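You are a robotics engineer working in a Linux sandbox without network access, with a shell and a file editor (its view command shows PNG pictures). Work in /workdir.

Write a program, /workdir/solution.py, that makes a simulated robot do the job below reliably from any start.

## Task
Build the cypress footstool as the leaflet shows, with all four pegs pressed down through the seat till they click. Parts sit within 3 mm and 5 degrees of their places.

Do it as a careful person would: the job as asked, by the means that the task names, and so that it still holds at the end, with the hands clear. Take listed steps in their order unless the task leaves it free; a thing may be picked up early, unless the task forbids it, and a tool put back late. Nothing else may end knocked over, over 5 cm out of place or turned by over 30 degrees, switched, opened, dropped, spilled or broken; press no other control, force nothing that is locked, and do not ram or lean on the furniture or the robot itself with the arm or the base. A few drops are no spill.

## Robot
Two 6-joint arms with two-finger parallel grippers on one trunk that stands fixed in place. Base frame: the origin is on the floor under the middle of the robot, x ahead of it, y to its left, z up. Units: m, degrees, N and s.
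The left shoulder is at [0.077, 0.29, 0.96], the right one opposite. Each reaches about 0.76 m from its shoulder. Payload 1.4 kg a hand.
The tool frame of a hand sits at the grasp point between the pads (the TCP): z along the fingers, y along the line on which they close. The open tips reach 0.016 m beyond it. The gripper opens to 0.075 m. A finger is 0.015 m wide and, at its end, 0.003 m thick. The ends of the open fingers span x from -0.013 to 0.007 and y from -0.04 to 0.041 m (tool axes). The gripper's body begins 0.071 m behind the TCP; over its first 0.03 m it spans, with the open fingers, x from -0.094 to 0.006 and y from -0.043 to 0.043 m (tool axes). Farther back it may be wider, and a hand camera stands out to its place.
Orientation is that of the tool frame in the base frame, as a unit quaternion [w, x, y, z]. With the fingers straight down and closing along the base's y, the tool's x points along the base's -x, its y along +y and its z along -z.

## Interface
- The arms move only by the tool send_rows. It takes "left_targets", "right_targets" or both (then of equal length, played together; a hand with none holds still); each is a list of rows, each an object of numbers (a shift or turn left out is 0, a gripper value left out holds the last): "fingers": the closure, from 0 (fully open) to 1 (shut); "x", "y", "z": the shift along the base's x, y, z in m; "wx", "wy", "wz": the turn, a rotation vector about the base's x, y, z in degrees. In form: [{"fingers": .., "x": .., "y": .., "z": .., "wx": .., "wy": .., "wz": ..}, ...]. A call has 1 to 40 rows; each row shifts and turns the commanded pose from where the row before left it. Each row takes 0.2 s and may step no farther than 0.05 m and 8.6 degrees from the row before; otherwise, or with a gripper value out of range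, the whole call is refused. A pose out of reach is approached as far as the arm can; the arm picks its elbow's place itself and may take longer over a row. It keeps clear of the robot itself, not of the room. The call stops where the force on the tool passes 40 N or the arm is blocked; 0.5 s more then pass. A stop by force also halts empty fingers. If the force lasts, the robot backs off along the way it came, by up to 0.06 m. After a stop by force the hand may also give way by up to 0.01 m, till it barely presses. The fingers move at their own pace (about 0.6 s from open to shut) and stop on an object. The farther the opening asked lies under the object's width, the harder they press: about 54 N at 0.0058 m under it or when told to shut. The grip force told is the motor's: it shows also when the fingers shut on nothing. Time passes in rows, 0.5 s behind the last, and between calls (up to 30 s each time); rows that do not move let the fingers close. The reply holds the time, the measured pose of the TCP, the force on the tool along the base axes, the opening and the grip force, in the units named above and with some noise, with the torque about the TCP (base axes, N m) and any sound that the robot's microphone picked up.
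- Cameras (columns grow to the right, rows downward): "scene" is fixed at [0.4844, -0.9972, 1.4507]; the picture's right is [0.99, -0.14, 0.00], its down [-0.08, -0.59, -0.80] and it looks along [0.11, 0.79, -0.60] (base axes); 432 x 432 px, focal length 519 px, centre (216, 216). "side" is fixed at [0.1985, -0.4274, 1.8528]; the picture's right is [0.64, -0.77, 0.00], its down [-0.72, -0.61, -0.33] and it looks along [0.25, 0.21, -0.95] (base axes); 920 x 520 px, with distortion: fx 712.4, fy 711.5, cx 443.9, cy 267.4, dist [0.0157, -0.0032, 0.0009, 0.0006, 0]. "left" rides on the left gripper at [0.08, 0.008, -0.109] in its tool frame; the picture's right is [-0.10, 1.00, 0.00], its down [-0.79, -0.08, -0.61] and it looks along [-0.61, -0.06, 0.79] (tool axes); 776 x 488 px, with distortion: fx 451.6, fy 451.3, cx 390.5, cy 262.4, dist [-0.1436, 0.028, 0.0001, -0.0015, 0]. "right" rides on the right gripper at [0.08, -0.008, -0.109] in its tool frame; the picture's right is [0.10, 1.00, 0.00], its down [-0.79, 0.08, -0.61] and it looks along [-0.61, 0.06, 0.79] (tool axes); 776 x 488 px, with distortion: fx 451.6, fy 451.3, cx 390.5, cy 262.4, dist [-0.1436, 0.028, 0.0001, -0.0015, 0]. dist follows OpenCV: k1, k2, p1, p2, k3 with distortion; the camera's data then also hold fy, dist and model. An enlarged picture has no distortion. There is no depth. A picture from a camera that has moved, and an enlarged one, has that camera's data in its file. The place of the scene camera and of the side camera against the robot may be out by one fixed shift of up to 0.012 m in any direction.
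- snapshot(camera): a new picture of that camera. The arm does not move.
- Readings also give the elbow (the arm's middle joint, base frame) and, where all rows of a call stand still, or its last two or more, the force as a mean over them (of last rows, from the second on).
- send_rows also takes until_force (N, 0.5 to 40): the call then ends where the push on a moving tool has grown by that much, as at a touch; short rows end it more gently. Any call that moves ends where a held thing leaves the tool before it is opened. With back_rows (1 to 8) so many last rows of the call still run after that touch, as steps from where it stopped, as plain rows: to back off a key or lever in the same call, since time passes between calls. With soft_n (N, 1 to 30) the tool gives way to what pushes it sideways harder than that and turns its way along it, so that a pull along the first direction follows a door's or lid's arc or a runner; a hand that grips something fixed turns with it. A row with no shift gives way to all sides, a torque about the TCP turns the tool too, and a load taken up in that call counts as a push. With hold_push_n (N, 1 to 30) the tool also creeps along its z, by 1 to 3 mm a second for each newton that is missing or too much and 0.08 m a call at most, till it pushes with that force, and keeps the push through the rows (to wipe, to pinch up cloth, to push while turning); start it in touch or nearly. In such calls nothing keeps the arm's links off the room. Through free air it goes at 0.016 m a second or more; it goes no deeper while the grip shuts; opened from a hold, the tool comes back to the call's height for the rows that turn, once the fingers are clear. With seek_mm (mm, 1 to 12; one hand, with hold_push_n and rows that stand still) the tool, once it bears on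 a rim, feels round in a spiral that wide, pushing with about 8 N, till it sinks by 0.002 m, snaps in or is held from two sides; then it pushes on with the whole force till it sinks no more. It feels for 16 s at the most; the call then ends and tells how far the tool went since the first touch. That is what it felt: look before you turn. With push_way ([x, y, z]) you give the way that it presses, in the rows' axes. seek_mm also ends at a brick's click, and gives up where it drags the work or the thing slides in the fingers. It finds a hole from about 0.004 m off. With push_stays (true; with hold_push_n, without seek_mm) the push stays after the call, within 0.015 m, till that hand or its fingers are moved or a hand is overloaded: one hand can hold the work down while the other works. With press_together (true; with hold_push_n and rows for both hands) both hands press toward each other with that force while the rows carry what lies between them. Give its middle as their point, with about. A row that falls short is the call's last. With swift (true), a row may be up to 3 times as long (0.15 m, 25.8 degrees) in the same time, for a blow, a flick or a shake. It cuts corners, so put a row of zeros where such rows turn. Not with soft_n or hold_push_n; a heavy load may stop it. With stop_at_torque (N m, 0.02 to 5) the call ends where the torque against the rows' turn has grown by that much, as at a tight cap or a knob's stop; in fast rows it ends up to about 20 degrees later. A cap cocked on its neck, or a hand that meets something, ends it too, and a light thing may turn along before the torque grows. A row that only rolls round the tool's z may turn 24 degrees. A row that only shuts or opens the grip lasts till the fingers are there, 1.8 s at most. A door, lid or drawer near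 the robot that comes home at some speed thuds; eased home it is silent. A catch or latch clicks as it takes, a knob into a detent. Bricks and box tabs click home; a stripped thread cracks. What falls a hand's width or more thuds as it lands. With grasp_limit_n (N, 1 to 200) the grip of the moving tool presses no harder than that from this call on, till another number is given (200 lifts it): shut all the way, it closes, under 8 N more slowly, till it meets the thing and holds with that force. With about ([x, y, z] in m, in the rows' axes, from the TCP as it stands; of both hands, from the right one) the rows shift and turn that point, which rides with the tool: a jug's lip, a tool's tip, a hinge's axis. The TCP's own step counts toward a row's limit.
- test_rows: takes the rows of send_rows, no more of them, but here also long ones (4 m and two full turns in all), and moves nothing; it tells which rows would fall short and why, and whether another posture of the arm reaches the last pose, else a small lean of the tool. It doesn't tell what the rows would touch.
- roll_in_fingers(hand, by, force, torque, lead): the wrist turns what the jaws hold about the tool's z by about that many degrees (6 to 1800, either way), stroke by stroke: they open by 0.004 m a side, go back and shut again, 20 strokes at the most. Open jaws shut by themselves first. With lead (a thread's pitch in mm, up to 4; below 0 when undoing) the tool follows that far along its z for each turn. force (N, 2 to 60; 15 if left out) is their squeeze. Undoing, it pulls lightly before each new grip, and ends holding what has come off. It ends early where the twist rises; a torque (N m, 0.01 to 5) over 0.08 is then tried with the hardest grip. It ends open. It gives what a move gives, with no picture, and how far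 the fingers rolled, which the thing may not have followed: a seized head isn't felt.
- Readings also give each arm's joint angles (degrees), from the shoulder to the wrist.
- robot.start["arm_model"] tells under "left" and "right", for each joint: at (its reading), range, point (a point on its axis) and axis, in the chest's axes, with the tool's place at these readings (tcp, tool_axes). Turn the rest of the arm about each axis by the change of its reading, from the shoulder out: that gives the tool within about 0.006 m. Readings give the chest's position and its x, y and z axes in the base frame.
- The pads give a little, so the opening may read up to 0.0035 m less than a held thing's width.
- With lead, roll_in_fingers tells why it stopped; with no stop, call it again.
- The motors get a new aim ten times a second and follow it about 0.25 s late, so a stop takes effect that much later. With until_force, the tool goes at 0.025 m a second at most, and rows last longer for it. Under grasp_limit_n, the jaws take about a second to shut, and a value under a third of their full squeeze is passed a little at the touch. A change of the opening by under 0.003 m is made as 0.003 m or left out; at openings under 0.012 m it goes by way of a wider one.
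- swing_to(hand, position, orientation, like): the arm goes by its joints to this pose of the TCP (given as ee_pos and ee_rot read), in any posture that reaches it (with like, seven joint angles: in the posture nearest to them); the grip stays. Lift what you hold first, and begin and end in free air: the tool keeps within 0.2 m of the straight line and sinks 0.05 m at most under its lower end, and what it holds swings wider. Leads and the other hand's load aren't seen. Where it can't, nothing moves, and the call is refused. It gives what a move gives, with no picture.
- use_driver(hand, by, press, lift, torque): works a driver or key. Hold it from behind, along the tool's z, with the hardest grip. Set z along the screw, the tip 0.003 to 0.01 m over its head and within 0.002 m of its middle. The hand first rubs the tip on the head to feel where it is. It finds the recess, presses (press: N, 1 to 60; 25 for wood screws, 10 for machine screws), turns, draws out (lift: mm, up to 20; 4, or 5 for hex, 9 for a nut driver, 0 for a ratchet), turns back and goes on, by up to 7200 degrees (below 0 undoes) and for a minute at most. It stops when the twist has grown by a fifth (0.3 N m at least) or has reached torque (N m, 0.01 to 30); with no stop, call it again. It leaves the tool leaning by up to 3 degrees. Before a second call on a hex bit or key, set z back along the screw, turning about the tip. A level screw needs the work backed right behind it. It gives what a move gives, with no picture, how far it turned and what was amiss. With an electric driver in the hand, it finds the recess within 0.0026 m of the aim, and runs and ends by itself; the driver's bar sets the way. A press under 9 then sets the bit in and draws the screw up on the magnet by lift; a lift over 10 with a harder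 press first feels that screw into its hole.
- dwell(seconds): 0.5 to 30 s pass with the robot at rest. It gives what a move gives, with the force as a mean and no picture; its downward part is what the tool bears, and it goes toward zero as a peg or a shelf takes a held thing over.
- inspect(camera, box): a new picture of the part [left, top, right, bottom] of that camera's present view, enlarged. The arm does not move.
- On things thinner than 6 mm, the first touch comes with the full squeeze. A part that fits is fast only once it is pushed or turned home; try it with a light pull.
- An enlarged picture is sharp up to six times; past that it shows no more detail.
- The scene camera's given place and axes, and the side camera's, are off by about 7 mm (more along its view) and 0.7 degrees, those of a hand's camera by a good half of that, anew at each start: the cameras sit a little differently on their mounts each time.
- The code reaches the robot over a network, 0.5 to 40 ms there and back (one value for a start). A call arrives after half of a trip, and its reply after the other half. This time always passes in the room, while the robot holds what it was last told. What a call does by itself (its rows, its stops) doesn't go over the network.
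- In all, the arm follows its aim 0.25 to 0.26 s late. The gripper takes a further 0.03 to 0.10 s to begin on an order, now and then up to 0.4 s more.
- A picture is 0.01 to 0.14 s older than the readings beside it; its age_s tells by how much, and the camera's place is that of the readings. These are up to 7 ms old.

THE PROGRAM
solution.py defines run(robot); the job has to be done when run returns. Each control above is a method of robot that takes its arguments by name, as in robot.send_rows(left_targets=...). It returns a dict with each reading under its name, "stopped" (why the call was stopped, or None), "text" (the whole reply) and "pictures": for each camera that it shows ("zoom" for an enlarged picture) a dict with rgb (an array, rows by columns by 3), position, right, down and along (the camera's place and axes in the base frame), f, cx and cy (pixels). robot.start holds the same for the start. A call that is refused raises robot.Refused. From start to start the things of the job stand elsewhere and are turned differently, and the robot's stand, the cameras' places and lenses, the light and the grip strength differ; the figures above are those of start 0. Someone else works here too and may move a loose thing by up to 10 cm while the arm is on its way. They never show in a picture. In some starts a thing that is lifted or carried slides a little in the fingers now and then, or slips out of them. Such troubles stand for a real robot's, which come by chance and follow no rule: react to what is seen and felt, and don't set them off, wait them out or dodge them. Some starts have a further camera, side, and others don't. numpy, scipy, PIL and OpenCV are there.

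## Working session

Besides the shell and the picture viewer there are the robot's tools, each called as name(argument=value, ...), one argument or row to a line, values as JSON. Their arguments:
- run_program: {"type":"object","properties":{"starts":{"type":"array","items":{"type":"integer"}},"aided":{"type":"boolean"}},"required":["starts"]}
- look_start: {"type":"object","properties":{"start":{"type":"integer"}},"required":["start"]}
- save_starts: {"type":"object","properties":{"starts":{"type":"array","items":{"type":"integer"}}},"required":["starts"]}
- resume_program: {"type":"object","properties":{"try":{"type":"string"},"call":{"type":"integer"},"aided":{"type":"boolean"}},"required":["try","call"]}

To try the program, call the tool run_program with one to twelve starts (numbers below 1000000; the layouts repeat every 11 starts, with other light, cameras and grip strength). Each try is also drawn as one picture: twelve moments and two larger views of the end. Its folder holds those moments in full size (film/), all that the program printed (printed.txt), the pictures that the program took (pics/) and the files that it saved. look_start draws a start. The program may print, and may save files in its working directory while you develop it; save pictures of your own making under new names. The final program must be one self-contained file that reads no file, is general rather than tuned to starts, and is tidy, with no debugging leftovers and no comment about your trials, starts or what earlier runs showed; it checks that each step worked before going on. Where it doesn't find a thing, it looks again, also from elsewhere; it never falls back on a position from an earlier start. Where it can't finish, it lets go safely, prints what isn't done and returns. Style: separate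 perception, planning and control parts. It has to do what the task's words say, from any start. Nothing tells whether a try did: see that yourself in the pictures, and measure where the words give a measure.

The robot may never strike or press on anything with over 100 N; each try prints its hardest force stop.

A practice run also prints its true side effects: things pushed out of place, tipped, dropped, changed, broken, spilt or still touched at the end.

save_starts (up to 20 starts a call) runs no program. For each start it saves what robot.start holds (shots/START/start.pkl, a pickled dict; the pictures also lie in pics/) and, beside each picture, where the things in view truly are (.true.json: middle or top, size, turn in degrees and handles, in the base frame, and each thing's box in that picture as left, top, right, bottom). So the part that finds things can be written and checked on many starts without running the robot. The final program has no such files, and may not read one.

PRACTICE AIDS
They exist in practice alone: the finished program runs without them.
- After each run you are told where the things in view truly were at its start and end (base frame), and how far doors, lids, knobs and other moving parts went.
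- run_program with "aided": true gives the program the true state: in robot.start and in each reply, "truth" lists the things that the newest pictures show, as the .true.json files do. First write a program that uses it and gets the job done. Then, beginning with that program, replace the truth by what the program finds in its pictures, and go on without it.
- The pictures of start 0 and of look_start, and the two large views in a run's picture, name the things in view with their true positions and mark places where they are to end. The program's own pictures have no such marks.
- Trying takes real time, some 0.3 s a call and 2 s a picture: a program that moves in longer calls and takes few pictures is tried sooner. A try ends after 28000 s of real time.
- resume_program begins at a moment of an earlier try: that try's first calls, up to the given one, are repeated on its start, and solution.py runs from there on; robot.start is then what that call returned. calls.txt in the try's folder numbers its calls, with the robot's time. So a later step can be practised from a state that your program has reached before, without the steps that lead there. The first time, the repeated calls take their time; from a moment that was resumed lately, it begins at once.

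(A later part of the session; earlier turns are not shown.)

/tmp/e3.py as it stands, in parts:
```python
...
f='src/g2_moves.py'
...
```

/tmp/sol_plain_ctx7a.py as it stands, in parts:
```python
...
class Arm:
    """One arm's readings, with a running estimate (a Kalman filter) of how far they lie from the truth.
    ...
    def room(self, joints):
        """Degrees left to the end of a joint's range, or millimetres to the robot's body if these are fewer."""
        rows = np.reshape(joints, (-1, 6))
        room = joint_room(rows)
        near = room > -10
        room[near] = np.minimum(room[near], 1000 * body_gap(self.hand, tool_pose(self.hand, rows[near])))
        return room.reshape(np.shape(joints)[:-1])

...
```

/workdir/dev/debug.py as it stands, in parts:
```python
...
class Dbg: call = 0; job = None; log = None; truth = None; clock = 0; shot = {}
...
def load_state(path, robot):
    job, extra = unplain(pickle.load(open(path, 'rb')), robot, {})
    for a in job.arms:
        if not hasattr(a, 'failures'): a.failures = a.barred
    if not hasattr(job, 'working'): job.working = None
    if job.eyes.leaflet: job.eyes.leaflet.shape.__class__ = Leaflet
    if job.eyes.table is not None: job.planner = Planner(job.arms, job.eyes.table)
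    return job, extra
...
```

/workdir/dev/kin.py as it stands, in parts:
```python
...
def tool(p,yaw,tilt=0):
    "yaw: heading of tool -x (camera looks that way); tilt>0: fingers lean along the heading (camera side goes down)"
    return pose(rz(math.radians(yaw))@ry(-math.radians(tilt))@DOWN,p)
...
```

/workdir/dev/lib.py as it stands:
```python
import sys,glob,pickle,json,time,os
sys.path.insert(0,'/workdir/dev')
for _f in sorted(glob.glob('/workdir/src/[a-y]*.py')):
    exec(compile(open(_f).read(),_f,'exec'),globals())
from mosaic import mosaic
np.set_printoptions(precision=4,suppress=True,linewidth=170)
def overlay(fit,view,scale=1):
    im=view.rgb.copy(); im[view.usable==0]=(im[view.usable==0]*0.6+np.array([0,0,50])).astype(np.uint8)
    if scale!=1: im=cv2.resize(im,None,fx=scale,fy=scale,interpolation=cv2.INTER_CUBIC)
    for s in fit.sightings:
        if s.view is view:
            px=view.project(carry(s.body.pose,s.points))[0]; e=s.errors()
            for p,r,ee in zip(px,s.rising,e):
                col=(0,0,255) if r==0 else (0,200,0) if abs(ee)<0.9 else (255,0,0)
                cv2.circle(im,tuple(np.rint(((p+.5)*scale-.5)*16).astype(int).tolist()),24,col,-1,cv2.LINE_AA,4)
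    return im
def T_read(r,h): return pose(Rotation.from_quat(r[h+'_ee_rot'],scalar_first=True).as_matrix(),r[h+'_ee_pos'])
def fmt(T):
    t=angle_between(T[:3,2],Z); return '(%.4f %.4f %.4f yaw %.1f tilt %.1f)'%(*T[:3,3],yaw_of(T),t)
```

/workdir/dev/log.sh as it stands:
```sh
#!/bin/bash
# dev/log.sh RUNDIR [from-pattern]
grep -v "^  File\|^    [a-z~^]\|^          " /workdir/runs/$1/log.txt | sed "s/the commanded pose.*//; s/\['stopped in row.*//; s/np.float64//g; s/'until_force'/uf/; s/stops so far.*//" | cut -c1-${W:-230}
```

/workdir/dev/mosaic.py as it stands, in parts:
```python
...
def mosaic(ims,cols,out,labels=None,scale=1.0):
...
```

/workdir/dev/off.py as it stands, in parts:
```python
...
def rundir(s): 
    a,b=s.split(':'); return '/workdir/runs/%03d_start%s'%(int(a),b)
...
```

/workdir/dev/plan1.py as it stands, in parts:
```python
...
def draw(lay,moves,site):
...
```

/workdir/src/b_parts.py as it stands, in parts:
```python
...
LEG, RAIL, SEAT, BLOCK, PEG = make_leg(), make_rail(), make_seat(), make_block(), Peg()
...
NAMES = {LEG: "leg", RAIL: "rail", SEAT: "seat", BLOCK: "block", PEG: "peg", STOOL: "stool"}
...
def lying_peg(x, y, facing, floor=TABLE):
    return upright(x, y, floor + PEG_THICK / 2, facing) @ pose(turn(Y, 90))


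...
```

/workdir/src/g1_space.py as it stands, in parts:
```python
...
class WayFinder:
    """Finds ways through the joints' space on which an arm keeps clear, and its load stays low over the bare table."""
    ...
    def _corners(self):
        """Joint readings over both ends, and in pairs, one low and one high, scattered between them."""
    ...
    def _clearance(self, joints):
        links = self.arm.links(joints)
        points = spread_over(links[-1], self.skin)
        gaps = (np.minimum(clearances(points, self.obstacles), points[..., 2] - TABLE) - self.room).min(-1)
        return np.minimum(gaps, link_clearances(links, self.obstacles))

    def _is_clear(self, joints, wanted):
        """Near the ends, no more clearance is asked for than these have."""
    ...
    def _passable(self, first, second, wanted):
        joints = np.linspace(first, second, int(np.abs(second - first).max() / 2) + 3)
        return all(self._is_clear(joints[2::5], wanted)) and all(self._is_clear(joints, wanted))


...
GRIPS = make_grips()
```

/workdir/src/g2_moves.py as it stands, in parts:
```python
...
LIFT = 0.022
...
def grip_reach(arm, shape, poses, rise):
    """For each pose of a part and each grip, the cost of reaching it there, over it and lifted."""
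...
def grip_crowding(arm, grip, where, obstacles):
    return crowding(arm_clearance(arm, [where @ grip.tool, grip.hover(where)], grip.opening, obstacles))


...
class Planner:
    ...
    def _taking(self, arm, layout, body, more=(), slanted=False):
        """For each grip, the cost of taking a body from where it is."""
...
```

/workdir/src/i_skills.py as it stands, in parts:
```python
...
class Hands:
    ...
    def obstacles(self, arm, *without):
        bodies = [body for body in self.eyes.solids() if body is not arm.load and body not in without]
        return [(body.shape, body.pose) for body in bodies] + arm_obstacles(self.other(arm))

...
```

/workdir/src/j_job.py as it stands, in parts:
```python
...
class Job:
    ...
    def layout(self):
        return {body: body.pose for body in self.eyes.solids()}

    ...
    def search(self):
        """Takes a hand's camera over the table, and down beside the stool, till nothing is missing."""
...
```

```bash
cd /workdir/dev; cat > t4.py <<'E'
from off import *
from plan1 import describe,draw
d=rundir('19:48'); ims=[]
print(sorted(int(f.split('move')[-1][:-4]) for f in glob.glob(d+'/ck/move*.pkl')))
for c in sys.argv[1:]:
    job,_=load_state(f'{d}/ck/move{c}.pkl',None); Dbg.job=job; lay=job.layout(); P=job.planner
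    print(c,job.unsettled,job.eyes.table,[(a.hand,len(a.failures)) for a in job.arms])
    for b in lay:
        print('  ',NAMES.get(b.shape),fmt(b.pose), *([ '%.2f'%P._taking(a,lay,b).min() for a in job.arms] if b.shape in GRIPS else [b.shape.boxes[0].round(3).tolist()]))
    ims.append(draw(lay,[],job.progress.site if job.progress else np.eye(4)))
mosaic(ims,2,'/workdir/view/m1.png',sys.argv[1:],1.0)
E
python t4.py 30 37 476 488; W=170 ./log.sh 019_start48 | sed -n '/step at call 476/,/step at call 519/p' | cut -c1-150
```

```text
[0, 30, 37, 62, 92, 114, 144, 165, 186, 201, 288, 319, 352, 368, 399, 414, 459, 476, 481, 488, 514, 517, 519, 554, 573]
30 True Table(low=array([ 0.346 , -0.4166]), high=array([0.8083, 0.3314])) [('left', 0), ('right', 0)]
   seat (0.6921 0.1875 0.7400 yaw 68.1 tilt 0.0) inf inf
   leg (0.6085 -0.0331 0.7400 yaw 118.8 tilt 0.0) inf 0.00
   leg (0.4620 -0.4022 0.7400 yaw 87.1 tilt 0.0) inf 0.00
   block (0.4237 0.1474 0.7400 yaw 90.0 tilt 0.0) [[-0.088, -0.018, 0.0], [0.088, 0.018, 0.02]]
   rail (0.4857 -0.1477 0.7400 yaw 19.7 tilt 0.0) inf 0.00
   peg (0.4772 0.2187 0.7460 yaw -68.4 tilt 90.0) 0.00 inf
   peg (0.5319 0.0321 0.7460 yaw -17.1 tilt 90.1) 0.01 0.18
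   peg (0.6551 -0.1959 0.7460 yaw 150.2 tilt 89.9) inf inf
   peg (0.5230 0.1078 0.7460 yaw -15.2 tilt 90.0) 0.00 0.00
   None (0.0000 0.0000 0.7400 yaw 6.0 tilt 0.0) [[0.745, -0.524, 0.0], [0.995, -0.08, 0.06]]
37 True Table(low=array([ 0.346 , -0.4166]), high=array([0.8083, 0.3314])) [('left', 0), ('right', 0)]
   seat (0.6922 0.1874 0.7400 yaw 68.2 tilt 0.0) inf inf
   leg (0.6087 -0.0331 0.7400 yaw 118.7 tilt 0.0) inf 0.00
   leg (0.4619 -0.4023 0.7400 yaw 87.1 tilt 0.0) inf 0.00
   block (0.4239 0.1474 0.7400 yaw 90.1 tilt 0.0) [[-0.088, -0.018, 0.0], [0.088, 0.018, 0.02]]
   rail (0.4852 -0.1472 0.7400 yaw 19.7 tilt 0.0) inf 0.00
   peg (0.4772 0.2188 0.7460 yaw -60.8 tilt 90.0) 0.00 inf
   peg (0.5320 0.0326 0.7460 yaw 159.5 tilt 90.0) 0.01 0.17
   peg (0.6551 -0.1957 0.7460 yaw 152.0 tilt 90.0) inf inf
   peg (0.5233 0.1072 0.7460 yaw -71.2 tilt 90.0) 0.00 0.00
   None (0.0000 0.0000 0.7400 yaw 6.0 tilt 0.0) [[0.745, -0.524, 0.0], [0.995, -0.08, 0.06]]
476 False Table(low=array([ 0.346 , -0.4166]), high=array([0.8083, 0.3314])) [('left', 1), ('right', 0)]
   block (0.4238 0.1465 0.7400 yaw 90.1 tilt 0.0) [[-0.088, -0.018, 0.0], [0.088, 0.018, 0.02]]
   peg (0.6542 -0.1952 0.7460 yaw 168.9 tilt 90.0) inf 0.16
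   stool (0.4401 -0.1732 0.7400 yaw -89.8 tilt 0.0) inf 0.00
   None (0.0000 0.0000 0.7400 yaw 6.0 tilt 0.0) [[0.745, -0.524, 0.0], [0.995, -0.08, 0.06]]
488 True Table(low=array([ 0.346 , -0.4166]), high=array([0.8083, 0.3314])) [('left', 1), ('right', 2)]
   block (0.4237 0.1467 0.7400 yaw 90.1 tilt 0.0) [[-0.088, -0.018, 0.0], [0.088, 0.018, 0.02]]
   peg (0.6546 -0.1957 0.7460 yaw 155.1 tilt 90.0) inf inf
   stool (0.4406 -0.1735 0.7400 yaw -89.9 tilt 0.0) inf 0.00
   None (0.0000 0.0000 0.7400 yaw 6.0 tilt 0.0) [[0.745, -0.524, 0.0], [0.995, -0.08, 0.06]]
== step at call 476 681s 16:59:51
= site [440.1 -173.2 740.0] y90.2 t0.0 built 4  {0, 2, 3} 
park left    
 look 478 il 0.5s B 1.00/105 S 0.95/307 d[0.5 -0.4 -0.0] 0.2 tool l[0.4 0.3 -1.0] 0.3 s[2 2 3]
take right peg [654.2 -195.2 746.0] y168.9 t90.0  
   479 686s r n12 cmd[148.8 -139.5 -140.3] 26.3d got[148.4 -139.9 -140.5] F[-3 -0 1] w58.2 g0    
 look 480 r 0.5s P 0.47/39 d[0.2 -0.6 -0.0] 4.4 tool r[-0.7 -0.6 0.8] 0.1 s[4 5 6]
 look 480 r 0.4s P 0.55/40 d[0.5 -0.8 0.0] 7.6 tool r[-0.6 -1.1 0.5] 0.1 s[4 5 6]
   481 688s r n2 cmd[6.6 -0.9 -7.8] 7.7d got[6.2 -0.4 -9.2] F[-4 0 0] w58.2 g0    
!! TROUBLE at 481 the right arm cannot reach its aim < take grasp settle slide reading_for
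== step at call 481 688s 17:00:05
withdraw left 
withdraw right 
   482 691s r n12 cmd[-79.6 -10.6 159.6] 0.0d got[-78.3 -12.0 160.2] F[1 0 0] w58.2 g0    
survey 
park left   
   483 693s l n6 cmd[39.6 172.6 1.4] 24.4d got[39.9 172.6 1.8] F[0 -0 -1] w75.0 g0    
park right   
   484 695s r n10 cmd[-312.6 -146.2 48.8] 32.0d got[-312.1 -145.2 49.7] F[-0 -0 0] w75.0 g0    
 look 488 iclr 1.1s B 0.97/161 P 1.00/26 S 0.91/701 d[0.3 0.2 0.0] 0.0 tool l[1.6 0.3 0.2] 0.4 s[3 3 3] r[0.1 0.8 0.3] 0.4 s[3 3 3]
= site [440.6 -173.5 740.0] y90.1 t0.0 built 4  {0, 2, 3} 
!! TROUBLE at 488 a peg lies where no hand can take it < next_move uncover
== step at call 488 695s 17:00:24
withdraw left 
withdraw right 
survey 
park left   
park right   
 look 492 iclr 0.6s B 0.96/161 P 1.00/26 S 0.92/702 tool
= site [440.5 -173.5 740.0] y90.1 t0.0 built 4  {0, 2, 3} 
park left    
   493 703s l n6 cmd[-41.1 -172.5 -0.1] 19.5d got[-43.4 -172.4 0.1] F[0 0 0] w75.0 g0    
take right peg [654.6 -195.6 746.0] y158.4 t90.0  
   494 707s r n17 cmd[386.4 158.0 -203.0] 27.1d got[385.1 159.0 -202.4] F[-2 0 0] w58.0 g0    
 look 495 r 0.6s P 0.65/39 d[-0.4 -1.5 0.0] 2.0 tool r[-0.3 -0.9 0.4] 0.3 s[4 5 6]
   496 709s r n1 cmd[0.2 -1.1 -5.7] 2.1d got[0.2 -1.3 -7.0] F[1 0 1] w58.0 g0    
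   497 711s r n3 cmd[14.1 23.1 -27.5] 0.5d got[15.4 22.6 -26.1] F[-2 0 0] w58.0 g0 {uf: 20.0}   
 look 498 r 0.2s  tool
   499 712s r n1 cmd[-1.6 0.4 -4.6] 0.7d got[-0.8 0.3 -3.6] F[2 -0 2] w58.0 g0    
   500 713s r n1 cmd[-0.5 0.0 -0.6] 0.1d got[-0.2 -0.6 -0.7] F[2 0 4] w58.0 g0    
   501 714s r n1 cmd[-0.3 0.4 -0.2] 0.2d got[-0.5 1.0 -0.3] F[-3 0 0] w58.0 g0    
   502 715s r n8 cmd[-0.0 -0.0 -8.0] 0.0d got[-0.1 -0.3 -0.4] F[-4 0 1] w58.0 g0 {uf: 8} STOP in row 6 (right hand): touch  
   503 718s r n1 cmd[0.0 0.0 0.0] 0.0d got[0.5 -0.3 0.5] F[-2 1 0] w40.0 g7 {'grasp_limit_n': 6}   
   504 719s r n1 cmd[0.0 0.0 0.0] 0.0d got[-0.1 -0.1 0.2] F[-1 -0 2] w39.3 g47 {'grasp_limit_n': 200}   
   505 720s r n2 cmd[0.1 0.0 25.0] 0.0d got[-1.8 0.5 22.2] F[-1 -0 -1] w39.3 g47    
put_down right  
   506 729s r n40 cmd[-34.2 -112.2 22.2] 132.5d got[-33.7 -112.1 24.8] F[-3 -0 0] w39.3 g46    
   507 730s r n2 cmd[-12.9 -3.5 -18.1] 5.6d got[-12.6 -2.6 -18.7] F[-3 -0 -1] w39.3 g46    
 look 509 rc 0.1s P* 1.00/5 tool
   510 732s r n2 cmd[-1.0 -1.6 -24.8] 0.3d got[-1.3 -1.5 -23.9] F[-2 -0 0] w39.3 g47 {uf: 20.0}   
   511 734s r n15 cmd[-0.0 -0.0 -14.9] 0.0d got[1.5 -1.1 -3.5] F[-2 -0 0] w39.3 g46 {uf: 8} STOP in row 10 (right hand): touch  
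let_go right  
   512 735s r n1 cmd[0.0 0.0 0.0] 0.0d got[-0.1 0.5 0.1] F[-2 -0 -0] w58.2 g0    
   513 736s r n3 cmd[-9.3 25.2 33.7] 0.1d got[-12.0 25.7 30.5] F[-1 0 -0] w58.2 g0    
 look 514 r 0.4s P 0.67/39 d[0.9 1.0 0.0] 2.6 tool r[-0.2 0.6 -1.4] 0.2 s[4 4 5]
== step at call 514 736s 17:01:22
= site [440.4 -173.4 740.0] y90.2 t0.0 built 4  {0, 2, 3} 
park left    
   515 740s l n11 cmd[-18.3 162.4 -2.9] 71.7d got[-17.5 162.0 -3.5] F[-1 -0 1] w75.0 g0    
 look 517 il 0.4s B 0.97/164 S 0.95/127 tool l[1.7 -1.4 1.3] 0.6 s[3 3 3]
take right peg [607.1 -330.2 746.0] y-153.1 t90.0  
!! TROUBLE at 517 the right arm finds no free way < take grasp approach travel
== step at call 517 740s 17:01:32
withdraw left 
withdraw right 
   518 744s r n4 cmd[20.6 0.4 40.1] 0.0d got[22.5 0.6 42.6] F[-2 -1 0] w58.2 g0    
survey 
park left   
   519 747s l n10 cmd[58.7 12.3 0.2] 57.6d got[58.1 13.4 0.6] F[1 -1 -0] w75.0 g0    
park right   
!! TROUBLE at 519 the right arm finds no free way < recover survey rest park travel
== step at call 519 747s 17:01:39
```

```bash
cd /workdir/dev; cat > t5.py <<'E'
from off import *
S=pickle.load(open('/workdir/shots/4/start.pkl','rb')); arm=Arm('right',S)
rs=np.arange(0.5,0.72,0.002)
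for ang in range(0,91,10):
    poses=np.array([lying_peg(0.06+r,-0.3,ang) for r in rs]); c=grip_reach(arm,PEG,poses,LIFT)
    ok=np.array([np.isfinite(grip_crowding(arm,g,poses[0],[])) if np.isfinite(c[0,k]) else False for k,g in enumerate(GRIPS[PEG])])
    far=np.array([rs[np.isfinite(c[:,k])].max() if ok[k] else 0 for k in range(c.shape[1])])
    print(ang,'side %.3f'%far[:16].max(),'end %.3f'%far[16:].max())
E
python t5.py; W=600 python off.py 19:48 480 495
```

```text
0 side 0.684 end 0.520
10 side 0.682 end 0.532
20 side 0.676 end 0.558
30 side 0.662 end 0.582
40 side 0.646 end 0.602
50 side 0.622 end 0.618
60 side 0.596 end 0.632
70 side 0.564 end 0.642
80 side 0.532 end 0.648
90 side 0.520 end 0.650
```

View /workdir/view/m1.png

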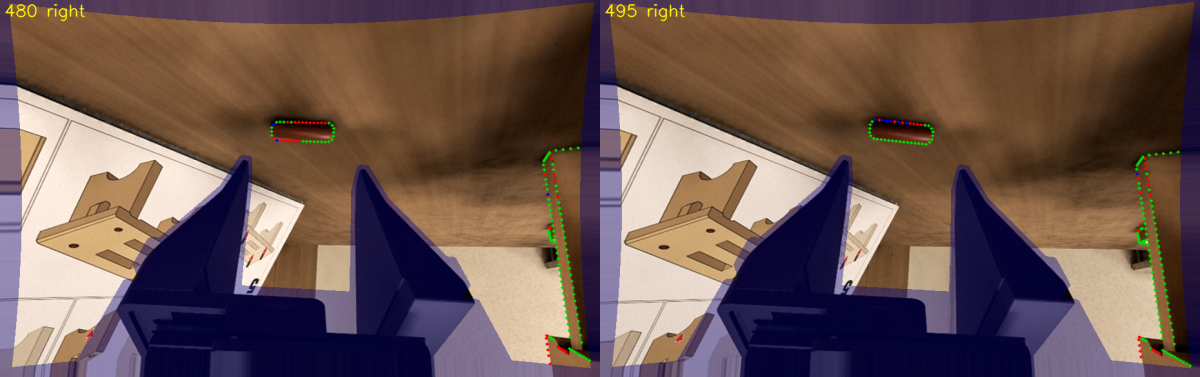

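```bash
cd /workdir/dev; cat > t6.py <<'E'
from off import *
from plan1 import describe,draw
d=rundir('19:48')
job,_=load_state(f'{d}/ck/move517.pkl',None); Dbg.job=job; arm=job.arms[1]; H=job.hands
print(arm.joints.round(1),fmt(arm.tool.pose),[f.round(1) for f in arm.failures])
for j in arm.failures[-2:-1]:
    W=WayFinder(arm,j,H.obstacles(arm),job.eyes.table,0.058); print(W.end_gaps,arm.room(W.ends),fmt(W.end_tools[1])); c=W._corners(); print(len(c),[W._is_clear(c,w).sum() for w in (0.025,0.014,0.006)]); print(W.search())
    for k in range(10): print(k,c[k].round(1),W._clearance(c[k:k+1]).round(3),W._passable(W.ends[k%2],np.nan_to_num(c[k]),0.006))
job,_=load_state(f'{d}/ck/move519.pkl',None); Dbg.job=job; arm=job.arms[1]; H=job.hands
print(arm.joints.round(1),fmt(arm.tool.pose),[f.round(1) for f in arm.failures])
E
python t6.py; W=150 ./log.sh 019_start48 | sed -n '/step at call 201/,/step at call 288/p' | sed -n '/fit_in/,$p' | grep -v "n1 cmd" 
```

```text
[  8.8  62.6 -34.8  52.1 -37.9  74.2] (0.5904 -0.2950 0.7882 yaw 110.6 tilt 142.5) [array([  2.2,  74.4, -57.4,  52.8,  32.4, -58.9]), array([  2.2,  74.4, -57.4,  52.8,  32.4, -58.9]), array([ -3.2,  61.8, -49.4,  62.5,   5.3, -26.4]), array([  8.8,  62.6, -34.8,  52.1, -37.9,  74.2])]
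[0.0032 0.0228] [25.1745 10.6382] (0.5851 -0.3394 0.8462 yaw -157.3 tilt 165.0)
410 [np.int64(57), np.int64(66), np.int64(73)]
None
0 [  8.8  61.5 -36.2  54.6 -37.9  74.2] [-0.002] False
1 [ -3.2  62.3 -53.7  66.4   5.3 -26.4] [0.027] True
2 [  8.8  60.3 -38.6  58.1 -37.9  74.2] [-0.008] False
3 [ -3.2  64.6 -62.8  73.1   5.3 -26.4] [0.038] False
4 [  8.8  59.4 -44.7  65.2 -37.9  74.2] [-0.004] False
5 [ -3.2   nan   nan   nan   5.3 -26.4] [nan] True
6 [  8.8  62.8 -62.7  79.8 -37.9  74.2] [0.03] False
7 [ -3.2   nan   nan   nan   5.3 -26.4] [nan] True
8 [  8.8   nan   nan   nan -37.9  74.2] [nan] True
9 [ -3.2   nan   nan   nan   5.3 -26.4] [nan] True
[  8.5  69.5 -58.   67.8 -38.   74.2] (0.6123 -0.2949 0.8313 yaw 109.9 tilt 142.2) [array([  2.2,  74.4, -57.4,  52.8,  32.4, -58.9]), array([  2.2,  74.4, -57.4,  52.8,  32.4, -58.9]), array([ -3.2,  61.8, -49.4,  62.5,   5.3, -26.4]), array([  8.8,  62.6, -34.8,  52.1, -37.9,  74.2]), array([  1.8, -29.3,  31.5,  69.8,   5.1, -21.4])]
fit_in left   
   220 397s l n40 cmd[-112.2 -302.2 154.3] 159.1d got[-112.2 -295.0 153.8] F[-2 2 -3] w35.8 g49    
   221 399s l n4 cmd[-34.4 -56.8 -5.9] 0.8d got[-34.1 -58.0 -5.2] F[-3 3 -4] w35.8 g49    
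 look 224 lir 1.0s S* 0.74/647 d[-0.3 -1.0 -2.9] 0.5 L 0.91/168 d[0.4 -0.5 -0.0] 0.0 L 0.93/135 d[0.6 0.0 -0.0] 0.1 tool l[-0.2 -1.0 -3.1] 0.6 s[5 4 6
   225 402s l n2 cmd[-1.8 -6.8 -25.5] 1.8d got[-0.9 -6.1 -26.1] F[2 -3 -2] w35.8 g49 {uf: 20.0}   
 look 231 lir 0.8s S* 0.81/686 d[1.1 1.4 -1.1] 0.4 L 0.96/124 L 0.98/99 tool l[1.0 0.7 -1.0] 0.4 s[3 3 4]
 look 238 lir 0.8s S* 0.76/702 d[-0.1 -0.2 -0.5] 0.1 L 0.90/123 L 1.00/101 r 0.60/4 tool
   247 418s l n12 cmd[-0.0 0.0 -11.6] 0.0d got[-0.5 -0.3 -5.7] F[-0 0 -2] w35.8 g49 {uf: 8} STOP in row 10 (left hand): touch  
 look 250 lir 0.9s S* 0.79/699 L 0.90/117 L 1.00/93 tool
 look 258 lir 0.9s S* 0.81/705 d[-1.2 -0.2 -1.8] 0.2 L 0.90/118 L 0.99/98 r 0.50/3 tool l[-1.1 -0.2 -1.7] 0.2 s[2 2 3]
 look 264 lir 1.1s S* 0.78/714 d[-0.8 -0.6 0.3] 0.2 L 0.90/124 L 0.99/100 tool l[-0.8 -0.6 0.3] 0.2 s[1 1 2]
   268 432s l n10 cmd[-0.0 0.0 -9.9] 0.0d got[0.6 -1.1 -4.6] F[-1 1 -1] w35.8 g49 {uf: 8} STOP in row 10 (left hand): touch  
 look 271 lir 1.1s S* 0.80/712 d[0.4 0.0 0.5] 0.4 L 0.91/120 L 1.00/93 tool l[0.4 -0.1 0.5] 0.1 s[2 1 2]
 look 279 lir 1.0s S* 0.78/710 d[-0.1 0.3 -1.0] 0.2 L 0.89/121 L 0.99/98 tool l[0.0 0.9 -0.9] 0.2 s[2 2 2]
   283 443s l n10 cmd[-0.0 0.0 -9.9] 0.0d got[-0.6 -2.0 -4.5] F[1 -0 2] w35.8 g49 {uf: 8}   
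let_go left  
   285 446s l n4 cmd[-0.3 35.3 38.4] 0.1d got[0.7 32.8 40.0] F[3 -2 0] w54.7 g0    
 look 288 lir 0.8s S 0.81/865 d[0.8 1.2 0.0] 0.7 L 0.97/120 L 0.97/94 tool l[-0.8 -1.0 -0.6] 0.2 s[3 3 4]
== step at call 288 446s 16:52:12
```

```bash
cd /workdir; for r in runs/016* runs/019*; do echo -n "${r#runs/} "; awk '/^take .* seat/{on=1;n=0} on&&/uf|until_force.: 8/{n++} /built 4/&&on{sub(/.*built 4/,""); print n,$0; exit}' $r/log.txt | cut -c1-150; done; grep -n -A8 "^def is_at\|^def miss\|^def seat_holes\|^def facing_like" src/*.py | cut -d- -f3- | head -50
```

```text
016_start33 1  leg[-0.2 0.3 -0.0] y-0.0 t0.0 leg[0.5 0.8 0.0] y-0.1 t0.0 rail[-0.9 0.2 0.7] y-0.5 t0.6 seat[0.1 -0.0 -0.3] y0.0 t0.0   
016_start34 2  leg[0.8 -0.4 0.0] y-0.0 t0.0 leg[1.1 -0.5 0.0] y0.2 t0.0 rail[0.4 -0.0 1.7] y-0.0 t0.3 seat[0.2 0.0 0.7] y-0.0 t0.1   
016_start35 1  leg[0.1 1.0 0.0] y-0.3 t0.0 leg[0.9 0.9 0.0] y0.2 t0.0 rail[1.2 1.2 1.3] y0.3 t0.5 seat[0.0 0.2 -0.0] y-0.0 t0.1   
016_start36 1  leg[0.2 -0.2 0.0] y-0.1 t0.0 leg[0.2 -0.2 -0.0] y-0.4 t0.0 rail[-0.6 -0.2 1.5] y-0.1 t0.8 seat[0.0 -0.0 0.2] y0.0 t0.0   
016_start37 1  leg[0.5 0.3 0.0] y-0.0 t0.0 leg[0.2 -0.1 0.0] y0.1 t0.0 rail[0.2 0.2 1.4] y-0.1 t0.9 seat[-0.1 0.1 0.3] y0.0 t0.1   
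016_start38 1  leg[0.6 0.6 0.0] y-0.0 t0.0 leg[0.1 1.0 0.0] y0.1 t0.0 rail[0.1 1.0 1.1] y0.1 t0.3 seat[0.1 0.0 0.3] y-0.0 t0.0   
016_start39 3  leg[0.5 0.6 -0.0] y0.1 t0.0 leg[-0.0 0.6 0.1] y-0.0 t0.0 rail[0.8 0.3 0.6] y0.1 t0.1 seat[0.1 0.1 -0.1] y-0.0 t0.1   
016_start40 3  leg[0.5 -0.7 -0.0] y-0.1 t0.0 leg[-0.3 -0.4 0.1] y-0.1 t0.0 rail[-0.2 -0.1 1.5] y-0.0 t0.6 seat[-0.1 0.1 0.5] y0.0 t0.1   
016_start41 1  leg[0.4 -0.6 0.0] y-0.0 t0.0 leg[1.0 -0.4 0.0] y-0.1 t0.0 rail[2.8 -0.8 -0.4] y0.4 t0.2 seat[0.2 -0.0 -0.0] y0.0 t0.1   
016_start42 1  leg[-0.9 0.3 -0.0] y0.5 t0.0 leg[1.2 -0.4 0.1] y-0.2 t0.0 rail[1.7 -0.0 1.0] y0.3 t0.1 seat[0.1 0.1 0.0] y-0.0 t0.1   
016_start43 1  leg[-0.4 -0.3 -0.0] y0.1 t0.0 leg[0.2 0.0 0.0] y0.3 t0.0 rail[0.2 -1.0 0.7] y0.4 t0.8 seat[-0.0 -0.0 0.2] y-0.0 t0.0   
019_start44 1  leg[0.6 0.2 -0.0] y-0.1 t0.0 leg[-1.5 -0.0 0.0] y-0.1 t0.0 rail[-1.5 0.8 0.8] y-0.6 t0.5 seat[0.1 -0.1 0.1] y0.0 t0.1   
019_start45 3  leg[0.7 -0.2 0.0] y0.1 t0.0 leg[-0.2 -0.6 0.0] y-0.0 t0.0 rail[0.1 -0.1 1.0] y0.3 t0.4 seat[-0.2 -0.0 0.4] y-0.0 t0.1   
019_start46 5  leg[-0.2 1.8 0.0] y-0.6 t0.0 leg[-0.4 1.0 -0.1] y-0.8 t0.0 rail[0.6 1.3 1.1] y-0.2 t0.3 seat[0.1 0.2 0.2] y-0.0 t0.1   
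019_start47 1  leg[0.1 -0.4 -0.0] y0.3 t0.0 leg[0.6 -0.3 -0.0] y-0.0 t0.0 rail[1.0 -0.8 0.9] y0.5 t0.5 seat[0.1 -0.1 1.1] y0.0 t0.1   
019_start48 1  leg[0.0 -0.5 -0.0] y0.2 t0.0 leg[-0.1 -0.8 0.0] y0.1 t0.0 rail[-1.7 -0.2 1.1] y-0.7 t0.5 seat[-0.1 -0.1 -0.3] y-0.0 t0.1   
019_start49 019_start50 1  leg[-0.2 0.5 -0.0] y-0.2 t0.0 leg[-0.3 0.4 0.1] y-0.1 t0.0 rail[0.7 -0.2 1.0] y0.4 t0.2 seat[0.0 0.2 0.0] y-0.0 t0.1   
019_start51 2  leg[0.5 -0.5 0.0] y0.2 t0.0 leg[0.2 0.0 0.0] y-0.3 t0.0 rail[-0.2 -0.2 1.2] y0.3 t0.2 seat[-0.0 0.2 0.1] y0.0 t0.1   
019_start52 3  leg[0.6 -0.2 0.1] y0.6 t0.0 leg[0.2 -0.1 -0.0] y0.1 t0.0 rail[0.9 0.1 1.2] y0.5 t0.3 seat[0.1 0.1 0.1] y-0.0 t0.1   
019_start53 3  leg[0.2 1.6 0.0] y-0.0 t0.0 leg[0.0 1.8 0.0] y-0.1 t0.0 rail[-0.3 2.1 0.7] y0.5 t0.7 seat[0.0 0.1 -0.0] y-0.0 t0.0   
019_start54 3  leg[0.7 -0.0 0.0] y-0.1 t0.0 leg[-0.2 0.3 0.0] y-0.2 t0.0 rail[-0.6 0.6 1.3] y-0.1 t0.3 seat[-0.1 -0.0 0.5] y-0.0 t0.0   
019_start55 1  leg[-0.7 -0.4 0.1] y0.0 t0.0 leg[-0.2 -0.9 -0.0] y0.2 t0.0 rail[-0.8 -0.6 0.6] y-0.3 t0.5 seat[-0.0 -0.1 -0.2] y-0.0 t0.0   
src/a_base.py:75:def miss(frame, wanted, points):
    """How far the worst of a frame's points is from its aim; height counts less."""
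    return np.linalg.norm((carry(frame, points) - carry(wanted, points)) * [1, 1, 0.35], axis=1).max()


def between(start, end, share):
    step, spin = difference(start, end)
    return pose(turn(spin, share) @ start[:3, :3], start[:3, 3] + share * step)


src/b_parts.py:136:def seat_holes():
    return [np.array([a * LEG_SPAN / 2, b * HOLE_SPAN / 2, SEAT_THICK]) for a in (-1, 1) for b in (-1, 1)]


def make_seat():
    end, inner, outer = SEAT_LONG / 2, (LEG_SPAN - GROOVE_WIDE) / 2, (LEG_SPAN + GROOVE_WIDE) / 2
    outline = [(inner - GROOVE_BEVEL, 0), (inner, GROOVE_BEVEL), (inner, GROOVE_DEEP), (outer, GROOVE_DEEP),
               (outer, GROOVE_BEVEL), (outer + GROOVE_BEVEL, 0), (end, 0), (end, SEAT_THICK - SEAT_BEVEL),
               (end - SEAT_BEVEL, SEAT_THICK)]

src/b_parts.py:225:def facing_like(where, wanted):
    """A board's pose, or the same turned half round, whichever is nearer to another pose."""
    return where if where[:3, 0] @ wanted[:3, 0] > 0 else where @ HALF_TURN


src/b_parts.py:230:def is_at(where, wanted, metres, degrees):
    """Whether a board is this near to a pose, either way round."""
    step, spin = distance(facing_like(where, wanted), wanted)
    return step <= metres and spin <= degrees
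```

```bash
cd /workdir; W=170 dev/log.sh 019_start53 | grep -B42 -A3 "could not be lined up" | cut -c1-165; W=170 dev/log.sh 019_start45 | grep -E "^(==|!!|take|put_down|fit_in|press|drag|shove|search)" | sed 's/ *$//' | paste -sd' ' | sed 's/== step at call/\n/g' | cut -c1-150
```

```text
   35 80s r n1 cmd[0.0 0.0 0.0] 0.0d got[1.3 0.4 -0.3] F[-0 -1 1] w54.6 g0    
   36 81s r n5 cmd[-12.9 -4.2 67.5] 0.0d got[-11.6 -5.0 66.7] F[-2 0 -0] w54.6 g0    
 look 37 r 0.4s L 0.87/115 p 0.55/4 tool r[0.6 1.5 -0.1] 0.2 s[3 3 3]
== step at call 37 81s 16:33:40
= site [419.0 -175.0 740.0] y104.9 t0.0 built 1 leg[0.0 -0.0 0.0] y-0.0 t0.0   
park right    
   38 84s r n8 cmd[-197.7 -39.9 87.7] 41.7d got[-197.6 -39.8 89.3] F[1 1 -2] w74.6 g0    
 look 40 ir 0.7s S 0.99/122 L 0.92/156 L 0.92/245 B 0.92/61 R 0.96/167 P 0.99/30 P 1.00/30 P 1.00/15 P 1.00/32 tool r[0.7 -1.1 -1.5] 0.2 s[3 3 3]
take left leg [534.0 73.6 740.0] y95.5 t0.0  
   41 88s l n12 cmd[248.2 -242.5 -133.7] 55.0d got[245.8 -241.7 -136.1] F[-1 0 0] w54.5 g0    
 look 43 lr 0.6s L 0.86/409 d[-0.0 0.3 -0.0] 0.0 r 0.22/65 tool l[-2.3 -3.9 -0.0] 0.3 s[4 5 6]
   44 90s l n1 cmd[4.6 7.0 -8.4] 0.8d got[4.5 7.2 -6.7] F[1 -1 0] w54.5 g0    
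   45 93s l n6 cmd[42.2 4.1 -64.4] 0.4d got[42.6 4.0 -64.1] F[-1 0 0] w54.5 g0 {uf: 20.0}   
 look 46 l 0.3s L 0.78/102 d[0.4 -0.3 0.0] 0.2 tool l[-1.2 -1.9 -0.2] 0.0 s[3 4 4]
   47 94s l n1 cmd[0.7 0.9 -5.1] 0.7d got[2.5 0.0 -4.6] F[2 -1 0] w54.5 g0    
   48 95s l n1 cmd[-1.1 0.4 -0.3] 0.1d got[-2.0 0.7 -2.0] F[0 -2 0] w54.5 g0    
   49 98s l n1 cmd[0.0 0.0 0.0] 0.0d got[0.3 -0.3 0.5] F[0 -0 0] w22.0 g8 {'grasp_limit_n': 6}   
   50 99s l n1 cmd[0.0 0.0 0.0] 0.0d got[-0.1 -0.1 0.0] F[-1 0 -0] w21.7 g58 {'grasp_limit_n': 200}   
   51 100s l n2 cmd[0.2 -0.1 24.9] 0.0d got[-0.5 -0.1 24.2] F[3 -1 -1] w21.5 g59    
fit_in left   
   52 104s l n16 cmd[-137.1 -170.0 3.7] 9.9d got[-137.3 -171.0 3.8] F[-1 2 -2] w21.4 g58    
 look 55 lri 1.9s L* 0.64/289 d[1.9 -0.1 -18.5] 2.0 L 0.95/531 p 0.67/36 tool l[-0.0 -1.1 -2.4] 0.4 s[4 4 5] r[0.8 -0.1 -0.0] 0.1 s[0 0 0]
   56 108s l n1 cmd[-0.3 0.6 -7.9] 1.4d got[2.3 1.4 -2.9] F[2 -1 5] w21.4 g58    
   57 108s l n1 cmd[-1.6 -0.5 -3.1] 0.9d got[0.8 0.3 -0.5] F[1 -2 9] w21.4 g58    
   58 109s l n1 cmd[-2.1 -0.7 -2.8] 0.8d got[-0.3 0.2 -1.0] F[-1 3 9] w21.4 g59    
   59 110s l n1 cmd[-1.9 -0.8 -2.2] 0.7d got[-0.7 -0.5 -0.2] F[-1 2 10] w21.4 g58    
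 look 62 lri 0.7s L* 0.95/333 d[-2.6 -1.8 -6.6] 1.0 L 0.95/524 tool l[1.0 -0.4 2.3] 0.5 s[2 2 2]
   63 111s l n1 cmd[-1.7 1.0 3.0] 0.4d got[-1.0 -0.7 0.7] F[1 -1 8] w21.4 g58    
   64 112s l n1 cmd[-0.4 1.0 1.4] 0.2d got[0.1 0.5 0.4] F[2 -1 7] w21.4 g58    
   65 113s l n1 cmd[-0.5 0.7 1.2] 0.2d got[0.4 0.2 0.4] F[-0 2 2] w21.4 g58    
   66 114s l n1 cmd[-0.7 0.6 0.9] 0.2d got[-0.6 -0.3 0.0] F[-0 1 2] w21.4 g59    
 look 69 lri 1.0s L* 0.94/338 d[0.7 1.2 -1.4] 0.3 L 0.95/524 tool l[0.8 0.8 -1.4] 0.3 s[2 1 2]
   70 116s l n1 cmd[-1.4 0.5 3.0] 0.4d got[-1.8 0.8 1.4] F[3 -2 1] w21.4 g58    
   71 116s l n1 cmd[0.2 -0.2 0.9] 0.2d got[-1.7 -0.2 -0.5] F[-0 2 -0] w21.4 g58    
   72 117s l n1 cmd[1.2 -0.1 1.2] 0.3d got[-2.0 0.8 1.8] F[1 -2 1] w21.4 g58    
   73 118s l n1 cmd[2.5 -0.6 0.1] 0.7d got[0.5 0.4 -0.4] F[-1 1 -1] w21.4 g59    
 look 76 lri 1.0s L* 0.94/339 d[-2.3 -1.6 -0.6] 0.3 L 0.96/534 tool l[-1.8 -1.3 -0.6] 0.3 s[1 1 2]
   77 120s l n1 cmd[5.4 -0.1 1.2] 1.4d got[3.2 0.5 -0.9] F[-2 3 -1] w21.4 g58    
   78 121s l n1 cmd[1.3 -0.4 1.3] 0.4d got[1.3 -1.6 1.8] F[1 -2 -2] w21.4 g58    
   79 121s l n1 cmd[0.5 0.5 0.2] 0.2d got[-0.3 0.8 -1.2] F[0 -0 -2] w21.4 g59    
   80 122s l n1 cmd[0.7 0.0 0.9] 0.2d got[-0.1 0.4 0.3] F[1 -2 -2] w21.4 g59    
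 look 83 lri 1.0s L* 0.95/341 d[-2.0 -1.0 -1.5] 0.2 L 0.95/532 tool l[-1.6 -0.9 -1.4] 0.3 s[2 2 2]
!! TROUBLE at 83 the leg could not be lined up < fit_in line_up
== step at call 83 122s 16:35:27
withdraw left 
withdraw right 

 0 0s 16:28:22 take right leg [559.9 1.5 740.0] y114.8 t0.0 put_down right 
 29 70s 16:32:58 take left peg [406.9 -24.0 746.0] y-138.9 t90.0 put_down left 
 50 102s 16:34:00 take left peg [346.3 -13.6 746.0] y-156.5 t90.0 !! TROUBLE at 55 the peg is not where it was expected < take grasp look 
 55 112s 16:34:21 take right leg [409.9 -237.3 740.0] y114.8 t0.0 put_down right 
 81 155s 16:35:48 take right leg [330.0 240.1 740.0] y-179.7 t0.0 fit_in right 
 119 202s 16:37:49 take right leg [500.4 -208.3 740.0] y105.0 t0.0 fit_in right 
 147 228s 16:39:02 take right rail [432.6 -132.6 740.0] y165.3 t0.0 put_down right 
 170 266s 16:40:28 take right leg [502.2 -207.7 740.0] y104.3 t0.0 fit_in right 
 207 299s 16:42:05 take right leg [499.6 -208.9 740.0] y103.9 t0.0 fit_in right 
 246 331s 16:43:34 take right rail [354.9 -149.2 740.0] y-80.4 t0.0 fit_in right 
 276 369s 16:45:08 take left seat [596.8 199.5 740.0] y38.0 t0.0 fit_in left 
 350 440s 16:48:11 take right peg [456.4 88.8 746.0] y-148.0 t90.0 fit_in right 
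 384 486s 16:49:54 press   stool [479.7 -124.6 740.0] y-76.0 t0.0 
 403 511s 16:50:45 take right peg [318.7 115.3 746.0] y-107.5 t90.0 fit_in right 
 438 554s 16:52:25 press   stool [480.0 -125.0 740.0] y-76.0 t0.0 
 457 578s 16:53:18 take right peg [414.5 28.6 746.0] y133.9 t90.0 fit_in right 
 493 624s 16:55:06 press   stool [479.7 -124.4 740.0] y-76.1 t0.0 
 513 655s 16:56:04 take right peg [324.9 43.5 746.0] y-143.7 t90.0 put_down right 
 535 683s 16:56:57 take right peg [405.3 58.7 746.0] y-156.5 t89.9 fit_in right 
 571 725s 16:58:32 press   stool [479.5 -125.3 740.0] y-76.2 t0.0 
 585 747s 16:59:14
```

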